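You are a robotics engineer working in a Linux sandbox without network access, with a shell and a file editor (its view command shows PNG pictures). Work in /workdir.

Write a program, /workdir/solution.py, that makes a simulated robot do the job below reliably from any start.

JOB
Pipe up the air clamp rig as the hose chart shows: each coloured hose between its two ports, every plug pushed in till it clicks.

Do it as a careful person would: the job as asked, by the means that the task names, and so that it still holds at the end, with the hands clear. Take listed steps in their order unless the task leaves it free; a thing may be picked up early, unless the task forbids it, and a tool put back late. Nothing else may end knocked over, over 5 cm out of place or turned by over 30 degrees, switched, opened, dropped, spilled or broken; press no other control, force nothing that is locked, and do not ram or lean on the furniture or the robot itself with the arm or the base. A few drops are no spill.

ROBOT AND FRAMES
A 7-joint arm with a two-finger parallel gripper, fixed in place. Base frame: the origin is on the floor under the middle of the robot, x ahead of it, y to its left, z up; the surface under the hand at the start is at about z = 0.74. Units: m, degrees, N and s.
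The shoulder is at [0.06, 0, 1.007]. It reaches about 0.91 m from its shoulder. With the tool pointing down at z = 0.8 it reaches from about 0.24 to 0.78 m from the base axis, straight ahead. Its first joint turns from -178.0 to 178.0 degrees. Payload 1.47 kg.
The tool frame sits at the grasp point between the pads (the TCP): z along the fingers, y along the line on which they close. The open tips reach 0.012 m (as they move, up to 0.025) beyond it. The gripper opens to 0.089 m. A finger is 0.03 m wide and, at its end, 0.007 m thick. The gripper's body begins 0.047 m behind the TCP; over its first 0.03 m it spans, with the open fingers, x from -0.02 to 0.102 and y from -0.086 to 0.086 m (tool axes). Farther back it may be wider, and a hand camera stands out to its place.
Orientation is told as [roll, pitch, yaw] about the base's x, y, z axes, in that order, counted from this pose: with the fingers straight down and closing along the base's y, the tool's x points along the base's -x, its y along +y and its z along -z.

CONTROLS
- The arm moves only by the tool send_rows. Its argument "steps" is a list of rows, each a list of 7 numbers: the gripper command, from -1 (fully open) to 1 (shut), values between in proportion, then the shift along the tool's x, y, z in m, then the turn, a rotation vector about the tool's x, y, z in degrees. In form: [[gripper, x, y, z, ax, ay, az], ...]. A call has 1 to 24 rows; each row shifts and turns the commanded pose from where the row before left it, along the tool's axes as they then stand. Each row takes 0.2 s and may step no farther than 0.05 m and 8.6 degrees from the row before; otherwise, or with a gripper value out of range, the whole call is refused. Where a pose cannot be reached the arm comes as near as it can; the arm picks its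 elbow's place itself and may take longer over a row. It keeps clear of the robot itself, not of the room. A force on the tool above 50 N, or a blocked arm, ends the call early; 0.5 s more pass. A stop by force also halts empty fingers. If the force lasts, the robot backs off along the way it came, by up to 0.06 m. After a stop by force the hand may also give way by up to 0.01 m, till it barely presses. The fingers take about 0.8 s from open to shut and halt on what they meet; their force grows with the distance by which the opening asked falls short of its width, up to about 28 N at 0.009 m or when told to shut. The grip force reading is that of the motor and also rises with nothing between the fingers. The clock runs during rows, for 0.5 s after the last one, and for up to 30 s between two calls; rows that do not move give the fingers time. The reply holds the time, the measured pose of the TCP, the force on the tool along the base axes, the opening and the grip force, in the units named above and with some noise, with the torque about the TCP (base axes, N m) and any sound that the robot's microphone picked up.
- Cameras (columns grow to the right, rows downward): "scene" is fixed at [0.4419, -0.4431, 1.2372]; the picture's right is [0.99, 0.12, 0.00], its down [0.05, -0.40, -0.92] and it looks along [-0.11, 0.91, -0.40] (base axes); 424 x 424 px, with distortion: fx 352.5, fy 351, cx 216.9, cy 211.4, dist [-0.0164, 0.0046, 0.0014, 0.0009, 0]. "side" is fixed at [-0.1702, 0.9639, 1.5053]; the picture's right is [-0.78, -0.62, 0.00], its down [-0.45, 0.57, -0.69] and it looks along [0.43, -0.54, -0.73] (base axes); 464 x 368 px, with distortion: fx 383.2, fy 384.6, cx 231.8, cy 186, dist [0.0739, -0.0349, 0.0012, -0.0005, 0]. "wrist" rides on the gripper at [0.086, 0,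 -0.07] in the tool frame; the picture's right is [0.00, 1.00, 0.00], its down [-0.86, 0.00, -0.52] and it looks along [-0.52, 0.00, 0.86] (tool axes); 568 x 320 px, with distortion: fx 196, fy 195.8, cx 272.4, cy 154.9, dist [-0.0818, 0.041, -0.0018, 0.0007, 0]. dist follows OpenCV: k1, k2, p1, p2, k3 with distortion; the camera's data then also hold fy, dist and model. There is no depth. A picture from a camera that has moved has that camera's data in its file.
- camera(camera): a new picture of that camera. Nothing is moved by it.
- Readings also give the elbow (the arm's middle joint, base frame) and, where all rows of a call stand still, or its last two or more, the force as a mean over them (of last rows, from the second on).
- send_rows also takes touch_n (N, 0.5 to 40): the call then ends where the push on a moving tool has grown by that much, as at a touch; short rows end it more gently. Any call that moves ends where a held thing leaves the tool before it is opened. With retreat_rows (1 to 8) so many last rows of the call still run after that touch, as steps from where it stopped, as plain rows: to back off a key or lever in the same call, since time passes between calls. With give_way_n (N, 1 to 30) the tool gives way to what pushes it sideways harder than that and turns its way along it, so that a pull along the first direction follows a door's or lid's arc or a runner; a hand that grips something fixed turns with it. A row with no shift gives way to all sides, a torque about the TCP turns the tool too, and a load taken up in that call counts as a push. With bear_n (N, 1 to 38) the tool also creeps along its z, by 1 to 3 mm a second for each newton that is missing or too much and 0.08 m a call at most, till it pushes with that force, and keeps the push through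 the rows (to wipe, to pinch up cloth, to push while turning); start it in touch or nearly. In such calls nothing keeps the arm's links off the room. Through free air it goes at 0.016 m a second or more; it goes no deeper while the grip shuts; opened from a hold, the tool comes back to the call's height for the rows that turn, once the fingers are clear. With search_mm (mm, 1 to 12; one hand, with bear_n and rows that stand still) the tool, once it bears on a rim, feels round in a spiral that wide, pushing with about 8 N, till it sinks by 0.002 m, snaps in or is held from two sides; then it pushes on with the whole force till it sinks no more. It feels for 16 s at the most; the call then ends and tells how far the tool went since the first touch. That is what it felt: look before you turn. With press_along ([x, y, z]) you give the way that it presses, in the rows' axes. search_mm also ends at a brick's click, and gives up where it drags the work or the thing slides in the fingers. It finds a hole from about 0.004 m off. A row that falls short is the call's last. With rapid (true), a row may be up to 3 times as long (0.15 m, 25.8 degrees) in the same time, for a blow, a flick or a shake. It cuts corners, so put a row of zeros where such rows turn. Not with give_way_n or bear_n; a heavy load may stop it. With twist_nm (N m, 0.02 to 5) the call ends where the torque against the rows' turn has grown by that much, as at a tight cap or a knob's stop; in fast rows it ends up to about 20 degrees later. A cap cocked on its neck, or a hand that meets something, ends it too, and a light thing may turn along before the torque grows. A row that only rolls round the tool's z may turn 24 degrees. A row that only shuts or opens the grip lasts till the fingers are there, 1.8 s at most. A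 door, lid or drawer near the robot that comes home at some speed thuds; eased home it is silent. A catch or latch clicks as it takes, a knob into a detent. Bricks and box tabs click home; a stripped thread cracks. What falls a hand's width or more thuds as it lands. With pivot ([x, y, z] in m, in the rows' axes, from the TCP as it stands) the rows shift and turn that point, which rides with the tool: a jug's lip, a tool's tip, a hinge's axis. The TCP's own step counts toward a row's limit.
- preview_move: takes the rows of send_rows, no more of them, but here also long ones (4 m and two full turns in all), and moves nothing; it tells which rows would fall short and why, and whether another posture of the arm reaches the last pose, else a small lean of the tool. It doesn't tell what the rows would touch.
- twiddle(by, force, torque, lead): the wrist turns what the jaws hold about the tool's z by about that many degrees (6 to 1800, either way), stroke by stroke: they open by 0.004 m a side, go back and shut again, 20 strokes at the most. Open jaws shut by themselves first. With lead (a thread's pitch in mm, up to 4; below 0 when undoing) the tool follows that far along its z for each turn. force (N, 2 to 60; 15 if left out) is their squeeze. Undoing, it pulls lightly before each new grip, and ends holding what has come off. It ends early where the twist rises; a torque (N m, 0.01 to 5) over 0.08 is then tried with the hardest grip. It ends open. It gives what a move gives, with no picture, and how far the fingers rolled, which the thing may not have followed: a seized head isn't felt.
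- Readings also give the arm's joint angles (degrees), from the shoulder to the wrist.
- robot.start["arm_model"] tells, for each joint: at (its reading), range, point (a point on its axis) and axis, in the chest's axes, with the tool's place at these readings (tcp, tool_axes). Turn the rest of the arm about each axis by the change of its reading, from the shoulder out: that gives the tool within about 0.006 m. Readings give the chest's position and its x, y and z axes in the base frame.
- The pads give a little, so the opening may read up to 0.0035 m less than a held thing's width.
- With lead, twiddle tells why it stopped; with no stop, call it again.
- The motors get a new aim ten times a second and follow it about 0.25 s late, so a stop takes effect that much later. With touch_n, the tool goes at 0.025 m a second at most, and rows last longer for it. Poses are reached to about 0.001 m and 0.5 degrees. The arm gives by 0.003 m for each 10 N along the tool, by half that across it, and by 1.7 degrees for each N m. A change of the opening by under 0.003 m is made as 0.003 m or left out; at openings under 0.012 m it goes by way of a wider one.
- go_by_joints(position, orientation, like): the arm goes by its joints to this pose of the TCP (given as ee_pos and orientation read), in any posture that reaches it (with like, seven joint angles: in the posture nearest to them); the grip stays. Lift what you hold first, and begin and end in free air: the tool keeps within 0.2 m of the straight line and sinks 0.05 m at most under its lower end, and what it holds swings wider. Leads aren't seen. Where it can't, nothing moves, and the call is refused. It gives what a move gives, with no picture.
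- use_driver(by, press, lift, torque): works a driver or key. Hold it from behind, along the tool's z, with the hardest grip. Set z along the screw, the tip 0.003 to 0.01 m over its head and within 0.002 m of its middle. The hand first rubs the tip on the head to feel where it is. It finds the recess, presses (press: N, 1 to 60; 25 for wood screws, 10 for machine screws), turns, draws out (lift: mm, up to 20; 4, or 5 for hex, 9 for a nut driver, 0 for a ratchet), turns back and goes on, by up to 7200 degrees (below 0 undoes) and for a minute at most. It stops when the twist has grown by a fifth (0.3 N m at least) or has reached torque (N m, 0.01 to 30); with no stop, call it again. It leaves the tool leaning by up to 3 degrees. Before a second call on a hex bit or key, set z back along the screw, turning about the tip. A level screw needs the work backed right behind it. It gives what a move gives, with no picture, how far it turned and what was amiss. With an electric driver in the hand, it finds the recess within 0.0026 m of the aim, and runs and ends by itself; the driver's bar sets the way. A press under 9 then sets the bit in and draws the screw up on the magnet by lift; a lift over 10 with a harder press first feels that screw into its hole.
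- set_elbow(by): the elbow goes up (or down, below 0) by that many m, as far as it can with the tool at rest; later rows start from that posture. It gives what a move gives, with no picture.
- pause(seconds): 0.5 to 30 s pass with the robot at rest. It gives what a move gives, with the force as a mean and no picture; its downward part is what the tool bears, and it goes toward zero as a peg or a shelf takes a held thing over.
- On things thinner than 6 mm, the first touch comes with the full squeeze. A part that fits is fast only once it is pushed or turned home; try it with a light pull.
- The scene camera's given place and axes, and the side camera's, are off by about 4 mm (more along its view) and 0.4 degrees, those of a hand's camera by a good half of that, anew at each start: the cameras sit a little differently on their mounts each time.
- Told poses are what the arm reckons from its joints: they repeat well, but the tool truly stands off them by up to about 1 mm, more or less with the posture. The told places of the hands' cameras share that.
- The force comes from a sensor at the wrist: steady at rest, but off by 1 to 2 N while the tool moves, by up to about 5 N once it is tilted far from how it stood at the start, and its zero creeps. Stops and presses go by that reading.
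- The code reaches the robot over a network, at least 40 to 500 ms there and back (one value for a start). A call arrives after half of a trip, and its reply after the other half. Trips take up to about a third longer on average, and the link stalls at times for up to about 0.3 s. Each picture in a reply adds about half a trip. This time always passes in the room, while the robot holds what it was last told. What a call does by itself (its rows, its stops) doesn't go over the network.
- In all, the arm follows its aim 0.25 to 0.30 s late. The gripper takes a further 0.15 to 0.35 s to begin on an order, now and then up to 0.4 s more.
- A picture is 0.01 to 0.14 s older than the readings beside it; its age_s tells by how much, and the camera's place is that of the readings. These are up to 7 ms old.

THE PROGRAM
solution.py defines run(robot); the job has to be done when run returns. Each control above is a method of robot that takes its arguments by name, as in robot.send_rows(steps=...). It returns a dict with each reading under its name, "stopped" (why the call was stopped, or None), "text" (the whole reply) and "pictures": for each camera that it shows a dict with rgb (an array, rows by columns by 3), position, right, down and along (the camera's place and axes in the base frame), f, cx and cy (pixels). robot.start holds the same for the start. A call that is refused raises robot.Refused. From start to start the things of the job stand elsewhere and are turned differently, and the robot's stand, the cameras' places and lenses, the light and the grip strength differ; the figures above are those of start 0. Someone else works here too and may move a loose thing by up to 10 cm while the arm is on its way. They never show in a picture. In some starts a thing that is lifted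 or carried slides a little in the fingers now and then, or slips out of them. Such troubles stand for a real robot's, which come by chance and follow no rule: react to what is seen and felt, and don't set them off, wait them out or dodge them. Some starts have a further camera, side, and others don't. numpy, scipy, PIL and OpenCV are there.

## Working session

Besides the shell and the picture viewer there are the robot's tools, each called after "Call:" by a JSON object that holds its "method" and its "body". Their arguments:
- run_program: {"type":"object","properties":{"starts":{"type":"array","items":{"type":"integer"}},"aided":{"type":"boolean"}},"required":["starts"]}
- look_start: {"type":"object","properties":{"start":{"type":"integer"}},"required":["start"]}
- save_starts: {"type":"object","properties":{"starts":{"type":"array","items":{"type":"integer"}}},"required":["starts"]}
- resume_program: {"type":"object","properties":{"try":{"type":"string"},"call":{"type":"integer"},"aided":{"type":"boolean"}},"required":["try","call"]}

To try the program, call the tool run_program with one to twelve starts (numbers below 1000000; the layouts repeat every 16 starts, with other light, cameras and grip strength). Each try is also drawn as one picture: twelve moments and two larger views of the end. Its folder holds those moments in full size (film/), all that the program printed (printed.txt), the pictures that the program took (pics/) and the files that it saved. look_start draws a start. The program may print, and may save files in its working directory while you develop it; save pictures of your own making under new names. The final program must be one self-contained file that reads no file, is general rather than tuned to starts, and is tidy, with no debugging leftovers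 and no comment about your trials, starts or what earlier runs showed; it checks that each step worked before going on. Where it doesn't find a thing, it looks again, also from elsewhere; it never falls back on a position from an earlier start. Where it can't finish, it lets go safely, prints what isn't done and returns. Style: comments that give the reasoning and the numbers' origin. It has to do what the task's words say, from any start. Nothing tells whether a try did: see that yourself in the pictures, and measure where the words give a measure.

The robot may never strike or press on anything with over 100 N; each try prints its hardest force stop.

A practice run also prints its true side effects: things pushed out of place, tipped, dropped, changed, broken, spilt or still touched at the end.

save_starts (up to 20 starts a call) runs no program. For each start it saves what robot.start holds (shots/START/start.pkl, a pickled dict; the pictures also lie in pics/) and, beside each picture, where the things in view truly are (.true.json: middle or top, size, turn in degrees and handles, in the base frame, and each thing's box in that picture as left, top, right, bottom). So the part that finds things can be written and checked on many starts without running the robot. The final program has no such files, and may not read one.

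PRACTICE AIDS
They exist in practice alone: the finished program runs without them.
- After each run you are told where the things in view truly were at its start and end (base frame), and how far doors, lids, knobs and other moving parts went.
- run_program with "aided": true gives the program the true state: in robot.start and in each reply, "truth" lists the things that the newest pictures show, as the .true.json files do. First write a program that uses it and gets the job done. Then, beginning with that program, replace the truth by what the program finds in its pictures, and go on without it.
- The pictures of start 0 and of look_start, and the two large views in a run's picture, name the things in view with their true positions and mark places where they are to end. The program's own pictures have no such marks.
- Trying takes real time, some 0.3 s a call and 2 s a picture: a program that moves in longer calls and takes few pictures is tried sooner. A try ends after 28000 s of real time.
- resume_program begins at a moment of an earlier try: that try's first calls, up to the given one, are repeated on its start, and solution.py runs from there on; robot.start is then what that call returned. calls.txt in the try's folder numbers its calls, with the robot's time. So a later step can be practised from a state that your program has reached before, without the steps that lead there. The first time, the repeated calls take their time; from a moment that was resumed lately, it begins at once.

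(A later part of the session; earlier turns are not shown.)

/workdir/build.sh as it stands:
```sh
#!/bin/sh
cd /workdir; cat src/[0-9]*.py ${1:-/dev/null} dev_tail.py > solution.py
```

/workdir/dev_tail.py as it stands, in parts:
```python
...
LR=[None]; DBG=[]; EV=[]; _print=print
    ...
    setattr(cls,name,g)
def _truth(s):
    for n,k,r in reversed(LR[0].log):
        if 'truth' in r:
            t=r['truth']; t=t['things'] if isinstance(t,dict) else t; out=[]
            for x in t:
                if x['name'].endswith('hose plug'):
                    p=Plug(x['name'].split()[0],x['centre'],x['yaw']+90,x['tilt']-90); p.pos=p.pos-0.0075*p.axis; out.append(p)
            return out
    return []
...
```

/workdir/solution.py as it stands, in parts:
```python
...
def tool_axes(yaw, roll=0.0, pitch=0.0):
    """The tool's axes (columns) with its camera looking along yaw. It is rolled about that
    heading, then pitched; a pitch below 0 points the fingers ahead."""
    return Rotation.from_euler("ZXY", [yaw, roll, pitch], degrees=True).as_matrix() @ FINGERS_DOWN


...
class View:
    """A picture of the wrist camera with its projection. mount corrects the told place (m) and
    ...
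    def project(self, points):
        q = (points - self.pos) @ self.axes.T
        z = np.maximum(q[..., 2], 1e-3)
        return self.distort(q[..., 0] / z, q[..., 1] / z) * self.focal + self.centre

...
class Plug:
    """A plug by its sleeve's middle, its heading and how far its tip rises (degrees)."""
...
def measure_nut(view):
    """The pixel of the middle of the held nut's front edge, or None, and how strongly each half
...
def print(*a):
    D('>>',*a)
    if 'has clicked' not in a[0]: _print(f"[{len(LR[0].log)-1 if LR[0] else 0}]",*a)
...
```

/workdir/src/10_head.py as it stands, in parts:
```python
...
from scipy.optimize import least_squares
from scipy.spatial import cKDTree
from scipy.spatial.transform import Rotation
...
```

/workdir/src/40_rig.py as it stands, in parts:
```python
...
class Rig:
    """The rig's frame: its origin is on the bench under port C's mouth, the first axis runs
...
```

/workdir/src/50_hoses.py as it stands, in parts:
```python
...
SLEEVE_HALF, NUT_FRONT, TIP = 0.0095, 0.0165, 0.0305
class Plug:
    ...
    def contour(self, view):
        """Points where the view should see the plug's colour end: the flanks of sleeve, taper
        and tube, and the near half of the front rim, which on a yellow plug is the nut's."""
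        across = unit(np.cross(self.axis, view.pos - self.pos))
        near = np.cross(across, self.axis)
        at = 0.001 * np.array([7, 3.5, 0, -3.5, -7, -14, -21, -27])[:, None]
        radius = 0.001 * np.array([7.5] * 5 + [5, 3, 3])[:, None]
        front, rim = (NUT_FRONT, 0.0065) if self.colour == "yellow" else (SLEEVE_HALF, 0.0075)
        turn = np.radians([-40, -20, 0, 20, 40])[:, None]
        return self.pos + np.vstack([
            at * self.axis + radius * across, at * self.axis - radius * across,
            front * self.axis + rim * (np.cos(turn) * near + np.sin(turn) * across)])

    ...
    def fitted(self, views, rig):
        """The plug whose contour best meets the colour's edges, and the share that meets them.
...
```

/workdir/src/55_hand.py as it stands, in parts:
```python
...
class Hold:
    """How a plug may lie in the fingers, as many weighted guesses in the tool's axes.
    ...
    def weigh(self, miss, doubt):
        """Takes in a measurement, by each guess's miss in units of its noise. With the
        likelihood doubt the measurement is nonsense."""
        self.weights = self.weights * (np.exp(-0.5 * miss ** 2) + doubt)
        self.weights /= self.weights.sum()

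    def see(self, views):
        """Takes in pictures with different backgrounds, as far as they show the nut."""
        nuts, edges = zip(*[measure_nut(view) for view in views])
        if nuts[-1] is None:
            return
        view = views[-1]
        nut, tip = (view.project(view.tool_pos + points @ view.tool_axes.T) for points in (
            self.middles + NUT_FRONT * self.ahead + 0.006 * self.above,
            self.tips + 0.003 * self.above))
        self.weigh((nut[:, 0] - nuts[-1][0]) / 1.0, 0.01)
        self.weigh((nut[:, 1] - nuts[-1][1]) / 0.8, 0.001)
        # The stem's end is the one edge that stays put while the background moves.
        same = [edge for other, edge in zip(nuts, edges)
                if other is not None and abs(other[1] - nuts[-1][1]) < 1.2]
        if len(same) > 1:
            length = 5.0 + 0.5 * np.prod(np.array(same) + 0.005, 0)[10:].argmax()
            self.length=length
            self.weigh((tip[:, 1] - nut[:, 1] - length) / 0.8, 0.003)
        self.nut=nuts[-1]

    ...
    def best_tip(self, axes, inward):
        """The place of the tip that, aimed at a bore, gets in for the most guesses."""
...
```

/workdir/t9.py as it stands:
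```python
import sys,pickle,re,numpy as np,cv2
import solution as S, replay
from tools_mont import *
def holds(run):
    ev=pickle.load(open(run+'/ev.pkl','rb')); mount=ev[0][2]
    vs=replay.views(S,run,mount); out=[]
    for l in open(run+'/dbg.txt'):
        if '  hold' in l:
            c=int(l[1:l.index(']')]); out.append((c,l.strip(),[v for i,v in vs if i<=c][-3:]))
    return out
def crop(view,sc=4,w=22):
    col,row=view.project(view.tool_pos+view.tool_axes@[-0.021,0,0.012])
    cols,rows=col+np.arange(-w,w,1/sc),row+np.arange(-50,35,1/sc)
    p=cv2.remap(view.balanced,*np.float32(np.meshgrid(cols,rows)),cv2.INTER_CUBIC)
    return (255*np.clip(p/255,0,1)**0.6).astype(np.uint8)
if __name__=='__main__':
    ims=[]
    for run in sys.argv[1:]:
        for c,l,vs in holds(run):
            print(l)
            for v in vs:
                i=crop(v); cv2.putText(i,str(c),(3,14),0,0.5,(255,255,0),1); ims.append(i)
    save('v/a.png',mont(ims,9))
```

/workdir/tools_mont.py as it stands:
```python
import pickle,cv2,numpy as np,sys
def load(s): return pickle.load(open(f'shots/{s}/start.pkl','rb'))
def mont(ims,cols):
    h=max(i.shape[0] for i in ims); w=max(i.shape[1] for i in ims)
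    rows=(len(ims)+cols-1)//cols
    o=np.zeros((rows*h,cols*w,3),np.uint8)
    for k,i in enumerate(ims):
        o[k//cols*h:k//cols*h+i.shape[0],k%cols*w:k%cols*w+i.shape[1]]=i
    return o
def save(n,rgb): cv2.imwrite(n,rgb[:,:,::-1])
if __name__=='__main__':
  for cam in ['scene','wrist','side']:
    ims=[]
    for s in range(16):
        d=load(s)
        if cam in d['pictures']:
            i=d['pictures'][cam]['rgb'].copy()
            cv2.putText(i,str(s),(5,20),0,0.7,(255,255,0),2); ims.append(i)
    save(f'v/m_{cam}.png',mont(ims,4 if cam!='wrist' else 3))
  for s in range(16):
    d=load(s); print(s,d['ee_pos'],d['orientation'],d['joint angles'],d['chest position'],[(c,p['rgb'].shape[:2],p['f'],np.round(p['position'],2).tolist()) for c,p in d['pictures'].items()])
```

```bash
cd /workdir && cat > t12.py <<'E'
import sys,pickle,numpy as np,cv2,types
import solution as S
from tools_mont import *
from t9 import crop
H=pickle.load(open('holds.pkl','rb'))
def mk(h,key='views'): return [S.View(p,types.SimpleNamespace(pos=a,axes=b,gap=g),h['mount']) for _,p,a,b,g in h[key]]
def true_in_tool(h,v):
    q=min([S.Plug(*t) for t in h['truth']],key=lambda q:np.linalg.norm(q.pos-v.tool_pos))
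    return (q.pos-v.tool_pos)@v.tool_axes, np.degrees(np.arcsin(-q.axis@v.tool_axes[:,2]))
def prior(h):
    p=S.Plug(*h['close']); pos,axes=h['taken']; return (p.pos-pos)@axes*[1,0,1], np.degrees(np.arcsin(-p.axis@axes[:,2]))
def rows(v,m,r):
    c,s=np.cos(np.radians(r)),np.sin(np.radians(r)); ah=np.array([-c,0,-s]); ab=np.array([s,0,-c])
    pts=[m+S.NUT_FRONT*ah+0.006*ab,m+S.TIP*ah+0.003*ab,m+S.SLEEVE_HALF*ah+0.0075*ab,m-S.SLEEVE_HALF*ah+0.0075*ab]
    return v.project(v.tool_pos+np.array(pts)@v.tool_axes.T)
if __name__=='__main__':
  for i,h in enumerate(H):
    vs=mk(h); v=vs[-1]; m,r=true_in_tool(h,v); pm,pr=prior(h)
    nuts,edges=zip(*[S.measure_nut(x) for x in vs])
    if nuts[-1] is None: print(i,h['run'],h['call'],'no nut'); continue
    same=[e for o,e in zip(nuts,edges) if o is not None and abs(o[1]-nuts[-1][1])<1.2]
    prod=np.prod(np.array(same)+0.005,0)**(1/len(same)); k=prod[10:].argmax(); L=5+0.5*k
    t,p=rows(v,m,r),rows(v,pm,pr)
    print(i,h['run'][2:],h['call'],h['close'][0][:3],'T-P',((m-pm)*1e3).round(1),'%.0f %.0f'%(r,pr),'nut-P %.1f nut-T %.1f'%(nuts[-1][1]-p[0,1],nuts[-1][1]-t[0,1]),'len %.1f T %.1f'%(L,t[1,1]-t[0,1]),'n',len(same),'q %.3f'%prod[10+k], 'qT %.3f'%prod[int(2*(t[1,1]-t[0,1]))-1:int(2*(t[1,1]-t[0,1]))+3].max())
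E
python t12.py | sed 's/  */ /g'
```

```text
0 1_start1 65 yel T-P [-1.9 0. -1.2] 0 1 nut-P 2.9 nut-T -0.3 len 8.0 T 8.9 n 3 q 0.178 qT 0.178
1 1_start1 118 yel T-P [-0.9 0.3 -1.6] -2 -5 nut-P 2.6 nut-T -1.2 len 14.0 T 7.6 n 3 q 0.229 qT 0.122
2 1_start1 163 bla T-P [-1.2 -0.1 -2.1] 0 -2 nut-P 3.4 nut-T -1.0 len 17.0 T 8.8 n 3 q 0.247 qT 0.147
3 1_start1 211 gre T-P [-1.7 0.5 -1. ] 1 0 nut-P 2.6 nut-T -0.4 len 21.5 T 9.0 n 3 q 0.233 qT 0.218
4 1_start1 295 blu T-P [-1.2 0.3 -1.7] 0 0 nut-P 2.5 nut-T -1.0 len 20.5 T 8.9 n 3 q 0.211 qT 0.153
5 1_start4 65 yel T-P [-1.4 0.3 -0. ] -0 2 nut-P 1.9 nut-T 1.1 len 8.5 T 8.9 n 3 q 0.174 qT 0.174
6 1_start4 117 yel T-P [-0.9 0.7 0.1] -0 1 nut-P 2.6 nut-T 2.1 len 21.5 T 9.1 n 3 q 0.158 qT 0.101
7 1_start4 163 gre T-P [-1.4 0.3 0. ] -0 1 nut-P 2.3 nut-T 1.2 len 9.0 T 9.0 n 3 q 0.183 qT 0.183
8 1_start4 216 gre T-P [-0.6 0.4 -0.1] -0 0 nut-P 1.9 nut-T 1.2 len 21.5 T 9.1 n 3 q 0.142 qT 0.125
9 1_start4 272 gre T-P [0. 0.1 0.2] 4 1 nut-P 2.4 nut-T 2.1 len 21.5 T 10.4 n 3 q 0.191 qT 0.122
10 1_start4 319 bla T-P [-1.8 0.8 0.9] 0 -3 nut-P 3.1 nut-T 1.5 len 16.0 T 9.0 n 3 q 0.163 qT 0.130
11 2_start1 73 yel T-P [-2. 0.6 -1. ] 1 -1 nut-P 2.9 nut-T -0.7 len 8.5 T 8.9 n 3 q 0.154 qT 0.154
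12 2_start1 126 yel T-P [-2.6 0.2 -2.4] 3 -1 nut-P 5.2 nut-T -1.5 len 10.0 T 9.7 n 3 q 0.092 qT 0.092
13 2_start1 181 bla T-P [-1.4 0.3 -2.4] 0 -2 nut-P 3.4 nut-T -1.5 len 8.0 T 8.8 n 3 q 0.124 qT 0.124
14 2_start1 236 blu T-P [-1.7 0.2 -0.8] -10 -11 nut-P 1.2 nut-T -1.8 len 21.5 T 5.7 n 3 q 0.244 qT 0.191
15 2_start1 280 blu T-P [-1.5 0.4 -1.7] 0 -1 nut-P 2.7 nut-T -1.2 len 8.5 T 9.0 n 3 q 0.137 qT 0.137
16 2_start1 331 blu T-P [-1.7 0.4 -2.5] -0 -1 nut-P 3.9 nut-T -1.3 len 8.5 T 8.6 n 3 q 0.164 qT 0.164
17 2_start1 425 gre T-P [-1.7 0.3 -0.1] 1 -1 nut-P 1.8 nut-T -0.3 len 8.0 T 8.5 n 3 q 0.107 qT 0.107
18 2_start1 481 gre T-P [-1.2 0.3 -0.7] -10 -10 nut-P 0.2 nut-T -1.8 len 21.5 T 5.3 n 3 q 0.222 qT 0.181
19 2_start1 528 gre T-P [-0.9 0.1 -0.9] -10 -9 nut-P 0.2 nut-T -1.3 len 5.5 T 5.6 n 3 q 0.157 qT 0.157
20 2_start1 686 bla T-P [-1.9 0.9 -0.5] -1 -1 nut-P 2.6 nut-T -0.2 len 8.5 T 8.7 n 3 q 0.164 qT 0.164
21 2_start1 1758 red T-P [-1.6 0.2 -0.5] 0 1 nut-P 1.1 nut-T -0.9 len 8.5 T 8.9 n 3 q 0.107 qT 0.107
22 2_start1 1847 red T-P [ 0.6 0.1 -0.8] -0 -0 nut-P 0.4 nut-T 0.1 len 9.0 T 9.0 n 3 q 0.119 qT 0.119
23 2_start4 68 yel T-P [-1.1 0.7 0.5] -0 2 nut-P 1.8 nut-T 1.9 len 8.5 T 9.0 n 3 q 0.139 qT 0.139
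24 2_start4 120 yel T-P [-1.1 0.1 -1. ] 2 2 nut-P 3.9 nut-T 1.7 len 9.5 T 9.8 n 3 q 0.093 qT 0.093
25 2_start4 173 gre T-P [-0.5 0.2 0.7] 4 0 nut-P 2.0 nut-T 1.4 len 10.0 T 10.5 n 3 q 0.156 qT 0.156
26 2_start4 228 bla T-P [-2. 1. 0.3] -1 -3 nut-P 3.6 nut-T 1.4 len 8.0 T 8.8 n 3 q 0.131 qT 0.131
27 2_start4 284 blu T-P [-0.9 0.5 -0.5] -0 2 nut-P 1.7 nut-T 0.7 len 9.0 T 9.1 n 3 q 0.166 qT 0.166
28 2_start4 339 red T-P [-2.2 0.5 -0.1] 0 2 nut-P 2.4 nut-T 0.6 len 8.5 T 9.1 n 3 q 0.107 qT 0.107
29 2_start4 461 bla T-P [-1.7 0.5 0.3] -0 -1 nut-P 2.9 nut-T 1.3 len 8.5 T 9.0 n 3 q 0.124 qT 0.124
30 2_start4 573 gre T-P [-0.4 0.9 -0.4] 0 1 nut-P 1.3 nut-T 0.8 len 9.0 T 9.2 n 3 q 0.124 qT 0.124
31 2_start4 721 blu T-P [-0.2 1. -0.2] 0 0 nut-P 2.1 nut-T 1.6 len 8.0 T 9.2 n 3 q 0.132 qT 0.129
32 3_start0 70 gre T-P [-0.4 0.1 0.6] 0 1 nut-P 1.4 nut-T 1.9 len 8.5 T 9.4 n 3 q 0.103 qT 0.103
33 3_start0 123 gre T-P [-1.2 0.5 1.4] 0 -0 nut-P 2.3 nut-T 2.8 len 8.5 T 9.3 n 3 q 0.152 qT 0.152
34 3_start0 176 bla T-P [-2.1 0.2 2. ] -10 -17 nut-P 4.5 nut-T 2.4 len 13.0 T 6.2 n 3 q 0.205 qT 0.125
35 3_start0 264 bla T-P [-1.2 0.5 0.1] 0 -4 nut-P 5.2 nut-T 3.1 len 9.0 T 9.4 n 3 q 0.145 qT 0.145
36 3_start0 317 bla T-P [-3.4 0.1 3.8] 0 -2 nut-P 1.9 nut-T 2.7 len 7.0 T 8.9 n 3 q 0.097 qT 0.090
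37 3_start0 379 yel T-P [-1.9 0.6 0.9] -0 -0 nut-P 3.4 nut-T 2.7 len 8.5 T 9.1 n 3 q 0.096 qT 0.096
38 3_start0 442 yel T-P [ 0.1 0.5 -0.5] -0 -1 nut-P 3.5 nut-T 2.8 len 8.5 T 9.3 n 3 q 0.091 qT 0.091
39 3_start0 498 red T-P [-0.1 -0. 0.6] 0 1 nut-P 2.3 nut-T 3.1 len 9.0 T 9.4 n 3 q 0.128 qT 0.128
40 3_start0 549 red T-P [-0.3 0.3 1.4] 1 -1 nut-P 2.7 nut-T 3.7 len 7.5 T 9.5 n 3 q 0.083 qT 0.076
41 3_start0 601 blu T-P [-0.1 0.1 1. ] -3 -5 nut-P 2.6 nut-T 3.1 len 21.5 T 8.4 n 3 q 0.117 qT 0.096
42 3_start0 812 blu T-P [-0. -0.3 0.3] -3 -3 nut-P 1.9 nut-T 2.3 len 8.0 T 8.2 n 3 q 0.176 qT 0.176
43 3_start14 74 gre T-P [-0.9 0.9 -0.3] 1 2 nut-P 0.2 nut-T -0.7 len 9.5 T 9.3 n 3 q 0.142 qT 0.142
44 3_start14 126 gre T-P [-0.6 1.1 -1.7] -0 1 nut-P 1.6 nut-T -0.8 len 9.0 T 9.0 n 3 q 0.086 qT 0.086
45 3_start14 179 bla T-P [-1.8 1.2 -0.4] -0 -1 nut-P 1.0 nut-T -1.7 len 8.5 T 9.0 n 3 q 0.108 qT 0.108
46 3_start14 235 bla T-P [-1.8 1. -0.8] 3 -2 nut-P 4.2 nut-T 0.2 len 11.0 T 10.1 n 3 q 0.144 qT 0.144
47 3_start14 288 yel T-P [-2.1 0.6 -1. ] -0 1 nut-P 3.2 nut-T 0.3 len 8.5 T 8.8 n 3 q 0.126 qT 0.126
48 3_start14 341 yel T-P [-2.5 1.6 -1.6] 0 -1 nut-P 3.4 nut-T -1.3 len 11.0 T 9.0 n 3 q 0.075 qT 0.066
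49 3_start14 403 red T-P [-0.5 1.5 -0.7] 1 2 nut-P 0.9 nut-T -0.2 len 9.0 T 9.5 n 3 q 0.089 qT 0.089
50 3_start14 456 red T-P [-1.9 0.9 -0.6] 1 0 nut-P 1.6 nut-T -1.1 len 8.5 T 9.2 n 3 q 0.091 qT 0.091
51 3_start14 508 blu T-P [-1.1 1.4 -0.8] 0 1 nut-P 1.5 nut-T -0.5 len 9.5 T 9.4 n 3 q 0.140 qT 0.140
52 3_start14 562 blu T-P [-0.9 1.6 -1.4] 0 0 nut-P 2.2 nut-T -0.4 len 9.5 T 9.1 n 3 q 0.119 qT 0.119
53 3_start2 69 red T-P [-1.1 -0.7 -0.8] -0 1 nut-P 2.6 nut-T 0.8 len 8.5 T 8.9 n 3 q 0.104 qT 0.104
54 3_start2 119 red T-P [-1.5 -0.9 -0.1] -0 0 nut-P 2.3 nut-T 0.8 len 8.0 T 8.8 n 3 q 0.073 qT 0.073
55 3_start2 170 blu T-P [-1.9 -0.8 0.5] -10 -10 nut-P 0.9 nut-T -0.2 len 21.5 T 5.6 n 3 q 0.180 qT 0.155
56 3_start2 226 yel T-P [-1.6 -1.2 -0.8] -0 0 nut-P 3.7 nut-T 1.3 len 8.5 T 8.8 n 3 q 0.122 qT 0.122
57 3_start2 278 yel T-P [-0.8 -0.7 -1.9] -3 -3 nut-P 3.5 nut-T 0.5 len 7.5 T 7.8 n 3 q 0.093 qT 0.093
58 3_start2 367 bla T-P [-1.7 -0.4 -0.3] -0 -4 nut-P 4.3 nut-T 1.2 len 10.0 T 8.8 n 3 q 0.113 qT 0.113
59 3_start2 425 gre T-P [-1.1 -1.1 -0.8] -0 0 nut-P 2.8 nut-T 0.8 len 8.5 T 8.4 n 3 q 0.103 qT 0.103
60 3_start2 478 bla T-P [-1.9 -0.9 0.2] -7 -10 nut-P 2.9 nut-T 0.4 len 20.5 T 6.4 n 3 q 0.173 qT 0.113
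61 3_start2 639 blu T-P [-0.6 -1.2 -0.4] -5 -5 nut-P 1.9 nut-T 0.7 len 7.0 T 7.5 n 3 q 0.102 qT 0.102
62 3_start9 76 blu T-P [-1.5 0.1 2.3] 3 0 nut-P 1.4 nut-T 2.0 len 10.0 T 10.1 n 3 q 0.156 qT 0.156
63 3_start9 130 blu T-P [-1.2 0.7 0.4] -5 -4 nut-P 1.3 nut-T 1.0 len 7.0 T 7.3 n 3 q 0.122 qT 0.122
64 3_start9 181 red T-P [-1.5 0.2 0.6] 0 4 nut-P 0.6 nut-T 1.0 len 8.5 T 8.9 n 3 q 0.122 qT 0.122
65 3_start9 241 gre T-P [-1.2 -0.2 0.3] 0 1 nut-P 2.0 nut-T 1.5 len 9.0 T 9.1 n 3 q 0.163 qT 0.163
66 3_start9 299 gre T-P [-0.6 -0. -0.1] -0 1 nut-P 1.7 nut-T 1.2 len 8.5 T 9.0 n 3 q 0.116 qT 0.116
67 3_start9 357 yel T-P [-1.3 0.3 -0.4] -1 -0 nut-P 2.6 nut-T 1.2 len 8.5 T 8.6 n 3 q 0.133 qT 0.133
68 3_start9 515 yel T-P [-1.2 0.8 0.4] 1 0 nut-P 2.0 nut-T 1.2 len 8.5 T 9.1 n 3 q 0.126 qT 0.126
69 3_start9 608 red T-P [-0.9 0.4 0.1] -2 0 nut-P 0.6 nut-T 0.7 len 7.0 T 7.6 n 3 q 0.093 qT 0.093
70 3_start9 728 bla T-P [-1. 0.1 -1.4] 3 -0 nut-P 4.5 nut-T 0.9 len 10.5 T 9.9 n 3 q 0.172 qT 0.172
71 3_start9 781 bla T-P [-2.2 -0.1 1.6] 2 -1 nut-P 2.5 nut-T 1.5 len 8.5 T 9.7 n 3 q 0.118 qT 0.109
```

```bash
cd /workdir && cat > t13.py <<'E'
from t12 import *
ims=[]
for i in [int(a) for a in sys.argv[1:]]:
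    h=H[i]; vs=mk(h); v=vs[-1]; m,r=true_in_tool(h,v); t=rows(v,m,r)
    nuts,edges=zip(*[S.measure_nut(x) for x in vs])
    g=np.full((340,130,3),255,np.uint8)
    r0=v.project(v.tool_pos+v.tool_axes@[-0.021,0,0.012])[1]
    y=lambda k:int((nuts[-1][1]+0.5*k-r0+50)*4)
    for e,c in zip(edges,[(255,150,150),(150,255,150),(150,150,255)]):
        if e is not None: cv2.polylines(g,[np.array([(int(x*300),y(k)) for k,x in enumerate(e)])],False,c)
    e=np.min([e for e in edges if e is not None],0); cv2.polylines(g,[np.array([(int(x*300),y(k)) for k,x in enumerate(e)])],False,(0,0,0),2)
    cv2.line(g,(0,y(2*(t[1,1]-t[0,1]))),(130,y(2*(t[1,1]-t[0,1]))),(255,0,255))
    cv2.putText(g,str(i),(3,14),0,0.5,(0,0,0),1)
    ims.append(np.hstack([crop(x,w=14) for x in vs]+[g])[120:])
save('v/a.png',mont(ims,4))
E
python t13.py 34 36 41 48 55 60 14 18 40 44 54 58 12 71 57 61
```

```text
(no output)
```

View /workdir/v/a.png

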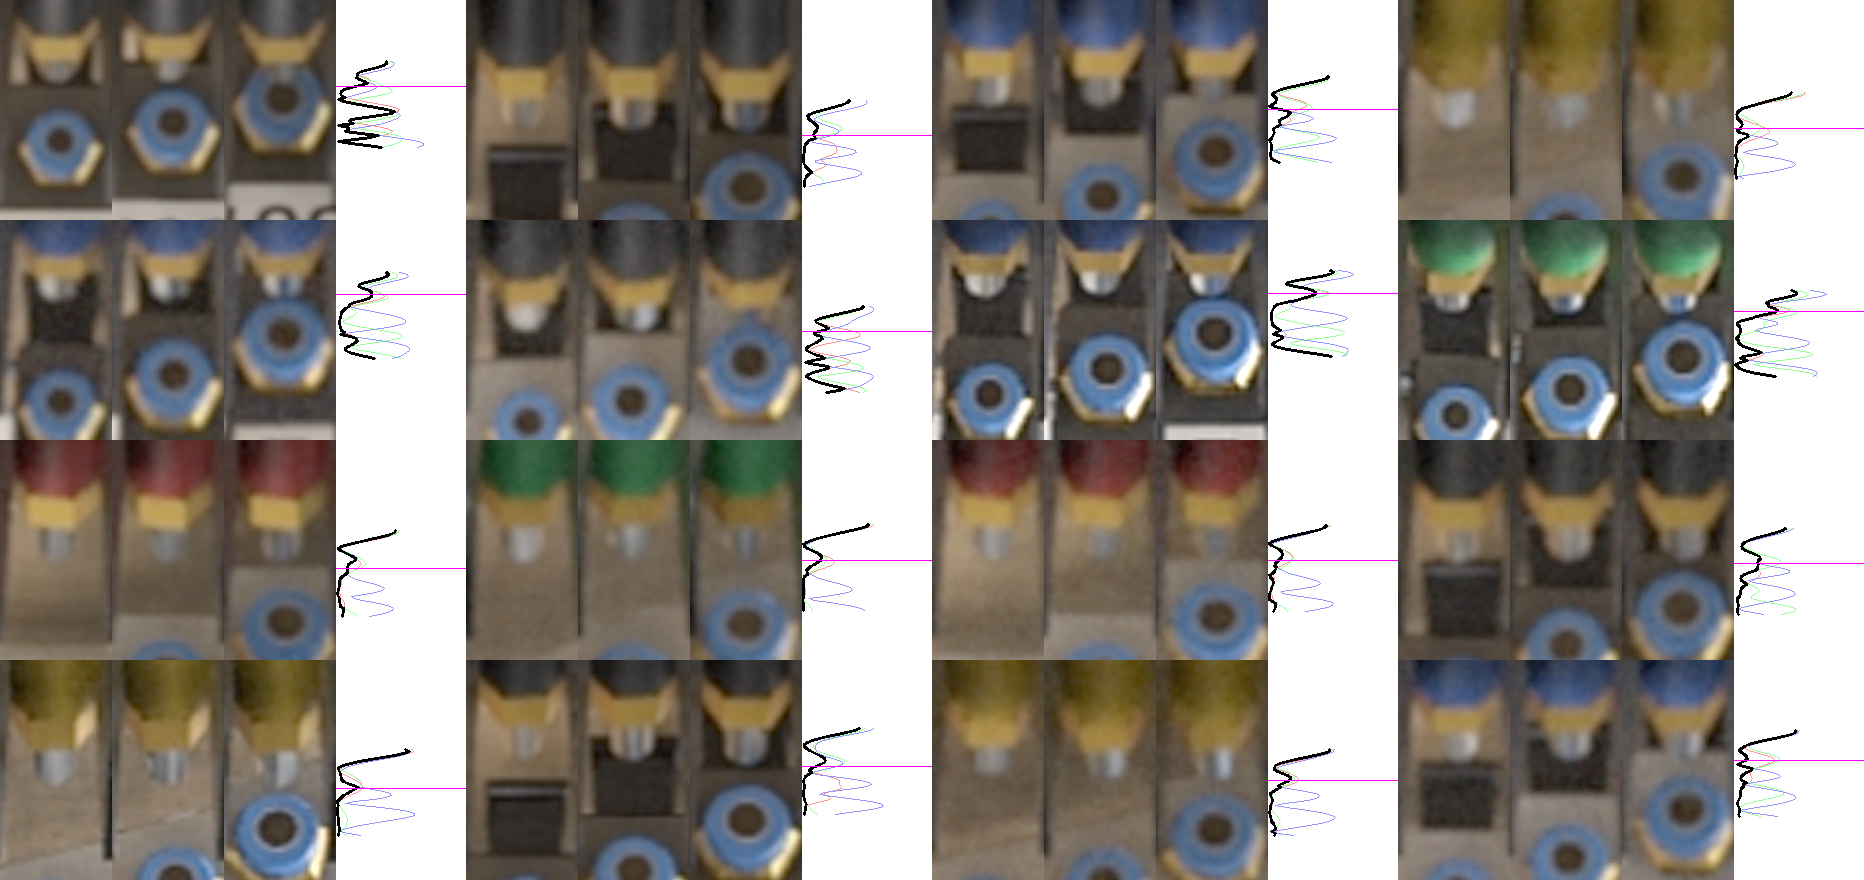

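```bash
cd /workdir && cat > t14.py <<'E'
from t12 import *
D=[]
for i,h in enumerate(H):
    vs=mk(h); v=vs[-1]; m,r=true_in_tool(h,v); t=rows(v,m,r)
    nuts,edges=zip(*[S.measure_nut(x) for x in vs]); D.append((np.array(edges),t[1,1]-t[0,1]))
def f(e,c,gapk,start,mode):
    s=np.prod(e+0.005,0)**(1/3) if mode==0 else e.mean(0) if mode==1 else e[:2].mean(0)
    b=np.r_[np.zeros(start+gapk),np.maximum.accumulate(e.max(0)[start:])][:44]
    return 0.5*(9+(s/(c+b))[9:].argmax())
for mode in (0,1,2):
  for c in (0.05,0.1,0.2):
    for gapk in (5,6,7):
        err=np.array([f(e,c,gapk,9,mode)-t for e,t in D]); print(mode,c,gapk,'med %.2f'%np.median(err),'sd %.2f'%err.std(),'bad',[(i,round(x,1)) for i,x in enumerate(err.tolist()) if abs(x+0.3)>1.6])
E
python t14.py | cut -c1-200
```

```text
0 0.05 5 med -1.00 sd 0.90 bad [(0, -2.4), (10, -2.5), (13, -2.3), (17, -2.0), (21, -2.4), (23, -2.5), (26, -2.3), (28, -2.6), (29, -2.5), (31, -2.7), (33, -2.8), (36, -2.4), (37, -2.6), (38, -2.8), (
0 0.05 6 med -1.85 sd 0.79 bad [(3, -2.0), (5, -1.9), (6, -2.1), (7, -2.0), (8, -2.1), (10, -2.0), (15, -2.0), (21, -1.9), (22, -2.0), (23, -2.0), (28, -2.1), (29, -2.0), (30, -2.2), (31, -2.2), (32, 
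0 0.05 7 med -1.44 sd 0.62 bad [(12, -2.2), (24, -2.3), (36, -1.9), (39, -1.9), (40, -2.0), (49, -2.0), (71, -2.2)]
0 0.1 5 med -0.86 sd 0.58 bad [(10, -2.5), (17, -2.0), (36, -2.4), (40, -2.0), (47, -2.3), (58, -2.3)]
0 0.1 6 med -0.71 sd 0.80 bad [(10, -2.0), (21, -1.9), (23, -2.0), (29, -2.0), (31, -2.2), (33, -2.3), (36, -1.9), (37, -2.1), (38, -2.3), (40, -2.5), (45, -2.0), (53, -1.9), (68, -2.1), (71, -2.7)]
0 0.1 7 med -1.35 sd 0.68 bad [(36, -1.9), (39, -1.9), (40, -2.0), (49, -2.0), (71, -2.2)]
0 0.2 5 med -0.76 sd 1.81 bad [(1, 6.4), (6, 12.4), (36, -2.4), (40, -2.0)]
0 0.2 6 med -0.54 sd 0.99 bad [(1, 6.4), (10, -2.0), (36, -1.9), (40, -2.5)]
0 0.2 7 med -0.55 sd 1.07 bad [(1, 6.4), (36, -1.9), (40, -2.0), (71, -2.2)]
1 0.05 5 med -1.02 sd 0.91 bad [(10, -2.5), (13, -2.3), (17, -2.0), (21, -2.4), (23, -2.5), (26, -2.3), (28, -2.6), (29, -2.5), (31, -2.7), (33, -2.8), (36, -2.4), (37, -2.6), (38, -2.8), (40, -3.0), 
1 0.05 6 med -1.82 sd 0.83 bad [(3, -2.0), (5, -1.9), (6, -2.1), (7, -2.0), (8, -2.1), (10, -2.0), (15, -2.0), (21, -1.9), (22, -2.0), (23, -2.0), (28, -2.1), (29, -2.0), (31, -2.2), (32, -2.4), (33, 
1 0.05 7 med -1.44 sd 0.71 bad [(12, -2.2), (24, -2.3), (39, -1.9), (40, -2.0), (49, -2.0), (71, -2.2)]
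1 0.1 5 med -0.86 sd 0.63 bad [(10, -2.5), (17, -2.0), (36, -2.4), (40, -2.0), (47, -2.3), (58, -2.3)]
1 0.1 6 med -0.63 sd 0.80 bad [(10, -2.0), (21, -1.9), (23, -2.0), (29, -2.0), (31, -2.2), (33, -2.3), (36, -1.9), (37, -2.1), (38, -2.3), (40, -2.5), (53, -1.9), (68, -2.1), (71, -2.7)]
1 0.1 7 med -1.32 sd 0.76 bad [(39, -1.9), (40, -2.0), (49, -2.0), (71, -2.2)]
1 0.2 5 med -0.72 sd 2.27 bad [(1, 6.4), (6, 12.4), (9, 11.1), (36, -2.4), (40, -2.0)]
1 0.2 6 med -0.47 sd 2.10 bad [(6, 12.4), (9, 11.1), (10, -2.0), (36, -1.9), (40, -2.5)]
1 0.2 7 med -0.49 sd 2.16 bad [(6, 12.4), (9, 11.1), (40, -2.0), (71, -2.2)]
2 0.05 5 med -0.99 sd 0.93 bad [(10, -2.5), (13, -2.3), (17, -2.0), (21, -2.4), (23, -2.5), (26, -2.3), (28, -2.6), (29, -2.5), (31, -2.7), (33, -2.8), (36, -2.4), (37, -2.6), (38, -2.8), (40, -3.0), 
2 0.05 6 med -1.78 sd 0.91 bad [(3, -2.0), (5, -1.9), (6, -2.1), (8, -2.1), (10, -2.0), (12, -2.7), (15, -2.0), (21, -1.9), (22, -2.0), (23, -2.0), (28, -2.1), (29, -2.0), (30, -2.2), (31, -2.2), (32,
2 0.05 7 med -1.44 sd 0.68 bad [(12, -2.2), (24, -2.3), (36, -1.9), (39, -1.9), (40, -2.0), (49, -2.0), (71, -2.2)]
2 0.1 5 med -0.77 sd 0.59 bad [(17, -2.0), (36, -2.4), (37, -2.6), (40, -2.0)]
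2 0.1 6 med -0.67 sd 0.78 bad [(10, -2.0), (21, -1.9), (23, -2.0), (28, -2.1), (29, -2.0), (31, -2.2), (33, -2.3), (36, -1.9), (37, -2.1), (53, -1.9), (68, -2.1), (71, -2.7)]
2 0.1 7 med -1.30 sd 0.78 bad [(12, -2.2), (36, -1.9), (39, -1.9), (40, -2.0), (49, -2.0), (71, -2.2)]
2 0.2 5 med -0.69 sd 0.99 bad [(1, 6.4), (17, -2.0), (36, -2.4)]
2 0.2 6 med -0.50 sd 0.98 bad [(1, 6.4), (10, -2.0), (36, -1.9), (37, -2.1)]
2 0.2 7 med -0.58 sd 0.71 bad [(36, -1.9), (40, -2.0), (71, -2.2)]
```

```bash
cd /workdir && cat >> t14.py <<'E'
print()
from scipy.signal import find_peaks
for mode in (0,1,2,3):
  for a,b in ((0.05,0.35),(0.04,0.3),(0.06,0.4),(0.06,0.0)):
    def g(e):
        s=np.prod(e+0.005,0)**(1/3) if mode==0 else e.mean(0) if mode==1 else e[:2].mean(0) if mode==2 else np.median(e,0)
        p=find_peaks(s,height=max(a,b*s[9:].max()))[0]; p=p[p>=9]
        return 0.5*p[0] if len(p) else 99
    err=np.array([g(e)-t for e,t in D]); ok=abs(err+0.3)<=1.6; print('P',mode,a,b,'med %.2f'%np.median(err),'sd %.2f'%err[ok].std(),'bad',[(i,round(x,1)) for i,x in enumerate(err.tolist()) if abs(x+0.3)>1.6])
E
python t14.py | grep '^P' | cut -c1-200
```

```text
P 0 0.05 0.35 med -0.44 sd 0.46 bad [(36, -1.9), (40, -2.0)]
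P 0 0.04 0.3 med -0.44 sd 0.46 bad [(36, -1.9), (40, -2.0)]
P 0 0.06 0.4 med -0.44 sd 0.46 bad [(36, -1.9), (40, -2.0)]
P 0 0.06 0.0 med -0.44 sd 0.46 bad [(36, -1.9), (40, -2.0)]
P 1 0.05 0.35 med -0.43 sd 0.45 bad [(1, 1.4), (40, -2.0)]
P 1 0.04 0.3 med -0.43 sd 0.45 bad [(1, 1.4), (40, -2.0)]
P 1 0.06 0.4 med -0.43 sd 0.45 bad [(1, 1.4), (40, -2.0)]
P 1 0.06 0.0 med -0.43 sd 0.45 bad [(1, 1.4), (40, -2.0)]
P 2 0.05 0.35 med -0.44 sd 0.48 bad [(36, -1.9)]
P 2 0.04 0.3 med -0.44 sd 0.48 bad [(36, -1.9)]
P 2 0.06 0.4 med -0.44 sd 0.48 bad [(36, -1.9)]
P 2 0.06 0.0 med -0.44 sd 0.48 bad [(36, -1.9)]
P 3 0.05 0.35 med -0.51 sd 0.46 bad [(1, 1.4)]
P 3 0.04 0.3 med -0.51 sd 0.46 bad [(1, 1.4)]
P 3 0.06 0.4 med -0.51 sd 0.46 bad [(1, 1.4)]
P 3 0.06 0.0 med -0.51 sd 0.46 bad [(1, 1.4)]
```

```bash
cd /workdir && cat > t15.py <<'E'
from t12 import *
import collections
R=collections.defaultdict(list)
for i,h in enumerate(H):
    vs=mk(h,'closeviews'); rig=S.Rig(*h['rig'])
    p,met=S.Plug(*h['close']).fitted(vs,rig)
    q=min([S.Plug(*t) for t in h['truth0']],key=lambda q:np.linalg.norm(q.pos-p.pos))
    d=(p.pos-q.pos)*1e3
    pos,axes=h['taken']; v=mk(h)[-1]; m,r=true_in_tool(h,v); m0=(q.pos-pos)@axes
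    R[p.colour].append([d@q.axis,d@np.cross(q.axis,S.UP),d[2],p.rise-q.rise,(m-m0)[0]*1e3,(m-m0)[2]*1e3])
for c,r in R.items(): print(c,len(r),'mean',np.mean(r,0).round(2),'sd',np.std(r,0).round(2))
E
python t15.py
```

```text
yellow 16 mean [-1.68  0.33 -0.35  0.08  0.23 -0.04] sd [0.65 0.67 0.89 1.35 0.66 0.4 ]
black 15 mean [-1.83 -0.11  0.47 -2.34 -0.03 -0.16] sd [0.48 0.62 1.24 1.66 0.62 0.85]
green 16 mean [-1.11  0.35  0.1   0.63  0.24 -0.04] sd [0.38 0.55 0.71 0.56 0.38 0.58]
blue 14 mean [-0.89  0.32 -0.17  0.12 -0.04 -0.09] sd [0.38 0.93 0.88 0.76 0.55 0.51]
red 11 mean [-1.08  0.32  0.05  0.92  0.17 -0.03] sd [0.66 0.75 0.83 1.35 0.68 0.34]
```

```bash
cd /workdir && python - <<'E'
import re
p='src/50_hoses.py'; s=open(p).read()
s=s.replace("""        front, rim = (NUT_FRONT, 0.0065) if self.colour == "yellow" else (SLEEVE_HALF, 0.0075)
""","""        # Colours are blurred more than brightness, so the rim shows 1.5 to 2 mm short.
        front, rim = (0.0145, 0.0065) if self.colour == "yellow" else (0.008, 0.0075)
""")
open(p,'w').write(s)
p='src/55_hand.py'; s=open(p).read()
s=s.replace("""        # The stem's end is the one edge that stays put while the background moves.
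""","""        # The stem is opaque: its end is the first edge that stays put while the background
        # moves. Its round outline makes it read 0.4 pixels short.
""")
s=s.replace("""        if len(same) > 1:
            length = 5.0 + 0.5 * np.prod(np.array(same) + 0.005, 0)[10:].argmax()
            self.length=length
            self.weigh((tip[:, 1] - nut[:, 1] - length) / 0.8, 0.003)
""","""        peaks = find_peaks(np.median(same, axis=0)[8:], height=0.05)[0]
        if len(peaks):
            length = 4.4 + 0.5 * peaks[0]
            self.length=length
            self.weigh((tip[:, 1] - nut[:, 1] - length) / 0.7, 0.1 ** len(same))
""")
open(p,'w').write(s)
p='src/10_head.py'; s=open(p).read()
s=s.replace("from scipy.spatial import cKDTree","from scipy.signal import find_peaks\nfrom scipy.spatial import cKDTree")
open(p,'w').write(s)
E
./build.sh; python t15.py
cat > t16.py <<'E'
from t12 import *
import collections
R=collections.defaultdict(list)
for i,h in enumerate(H):
    vs=mk(h,'closeviews'); rig=S.Rig(*h['rig'])
    p,met=S.Plug(*h['close']).fitted(vs,rig)
    pos,axes=h['taken']; vs=mk(h); v=vs[-1]; m,r=true_in_tool(h,v)
    hold=S.Hold(p,types.SimpleNamespace(pos=pos,axes=axes)); hold.see(vs)
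    tip=hold.best_tip(v.tool_axes,rig.inward); tt=m+S.TIP*np.array([-np.cos(np.radians(r)),0,-np.sin(np.radians(r))])
    e=np.r_[(tip-tt)*1e3,hold.rise-r,hold.weights[1::2].sum()]; R[h['run']].append(e)
for c,r in R.items(): print(c,len(r),'mean',np.mean(r,0).round(2),'sd',np.std(r,0).round(2),'max',np.abs(r-np.mean(r,0)).max(0).round(1))
E
python t16.py
```

```text
yellow 16 mean [-0.41  0.29 -0.26  2.9   0.23 -0.04] sd [0.7  0.67 0.91 1.03 0.66 0.4 ]
black 15 mean [-0.82 -0.13  0.69  0.1  -0.03 -0.16] sd [0.44 0.63 1.25 1.47 0.62 0.85]
green 16 mean [ 0.07  0.35  0.24  1.92  0.24 -0.04] sd [0.38 0.53 0.72 0.6  0.38 0.58]
blue 14 mean [ 0.22  0.32 -0.01  1.71 -0.04 -0.09] sd [0.38 0.94 0.9  0.62 0.55 0.51]
red 11 mean [ 0.13  0.31  0.17  1.94  0.17 -0.03] sd [0.76 0.74 0.84 1.52 0.68 0.34]Traceback (most recent call last):
  File "/workdir/t16.py", line 8, in <module>
    hold=S.Hold(p,types.SimpleNamespace(pos=pos,axes=axes)); hold.see(vs)
                                                             ~~~~~~~~^^^^
  File "/workdir/solution.py", line 1443, in g
    if after: after(s,r,*a,**k)
              ~~~~~^^^^^^^^^^^^
  File "/workdir/solution.py", line 1468, in _seen
    q=min(_truth(None),key=lambda q:np.linalg.norm(q.pos-v.tool_pos),default=None)
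          ~~~~~~^^^^^^
  File "/workdir/solution.py", line 1447, in _truth
    for n,k,r in reversed(LR[0].log):
                          ^^^^^^^^^
AttributeError: 'NoneType' object has no attribute 'log'
```

```bash
cd /workdir && python - <<'E'
p='dev_tail.py'; s=open(p).read()
s=s.replace("def _truth(s):\n","def _truth(s):\n    if not LR[0]: return []\n")
open(p,'w').write(s)
p='src/50_hoses.py'; s=open(p).read()
s=s.replace("""        # Colours are blurred more than brightness, so the rim shows 1.5 to 2 mm short.
        front, rim = (0.0145, 0.0065) if self.colour == "yellow" else (0.008, 0.0075)
""","""        front, rim = (NUT_FRONT, 0.0065) if self.colour == "yellow" else (SLEEVE_HALF, 0.0075)
""")
s=s.replace("""        return self.pos + np.vstack([
            at * self.axis""","""        # Blur into the nut makes the colour seem to lie 1.3 mm farther back than it does.
        return self.pos - 0.0013 * self.axis + np.vstack([
            at * self.axis""")
open(p,'w').write(s)
E
./build.sh; python t15.py; python t16.py
```

```text
yellow 16 mean [-0.42  0.3  -0.35  0.15  0.23 -0.04] sd [0.68 0.66 0.9  1.31 0.66 0.4 ]
black 15 mean [-0.54 -0.11  0.43 -2.23 -0.03 -0.16] sd [0.48 0.62 1.23 1.65 0.62 0.85]
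green 16 mean [ 0.2   0.35  0.11  0.69  0.24 -0.04] sd [0.38 0.55 0.72 0.6  0.38 0.58]
blue 14 mean [ 0.41  0.32 -0.18  0.19 -0.04 -0.09] sd [0.38 0.93 0.88 0.79 0.55 0.51]
red 11 mean [ 0.23  0.33  0.08  1.02  0.17 -0.03] sd [0.66 0.75 0.83 1.49 0.68 0.34]
011_start1 5 mean [-0.11 -0.22  0.79  0.63  0.2 ] sd [0.18 0.25 0.71 1.92 0.33] max [0.3 0.4 1.2 3.7 0.7]
011_start4 6 mean [-0.56 -0.26 -0.6  -0.02  0.03] sd [0.53 0.25 0.5  1.37 0.01] max [1.  0.4 0.7 2.2 0. ]
012_start1 12 mean [-0.28 -0.38  1.36 -0.38  0.06] sd [0.53 0.26 0.66 1.03 0.05] max [1.5 0.7 1.5 2.  0.2]
012_start4 9 mean [-0.46 -0.47 -0.48  0.1   0.04] sd [0.4  0.34 0.47 1.21 0.03] max [0.9 0.5 1.1 2.2 0.1]
013_start0 11 mean [-0.87 -0.22 -1.34  0.06  0.18] sd [1.16 0.22 0.88 1.21 0.32] max [3.2 0.5 1.7 2.4 0.8]
013_start14 10 mean [ 0.05 -1.22  0.45  0.39  0.07] sd [0.47 0.31 0.5  0.75 0.11] max [1.  0.6 0.9 1.4 0.3]
013_start2 9 mean [-0.39  1.01  0.1  -0.06  0.05] sd [0.46 0.24 0.48 1.17 0.02] max [0.9 0.3 0.8 2.3 0. ]
013_start9 10 mean [-0.22 -0.2  -0.73  0.19  0.09] sd [0.41 0.34 0.59 1.22 0.13] max [0.7 0.6 1.4 2.7 0.4]
```

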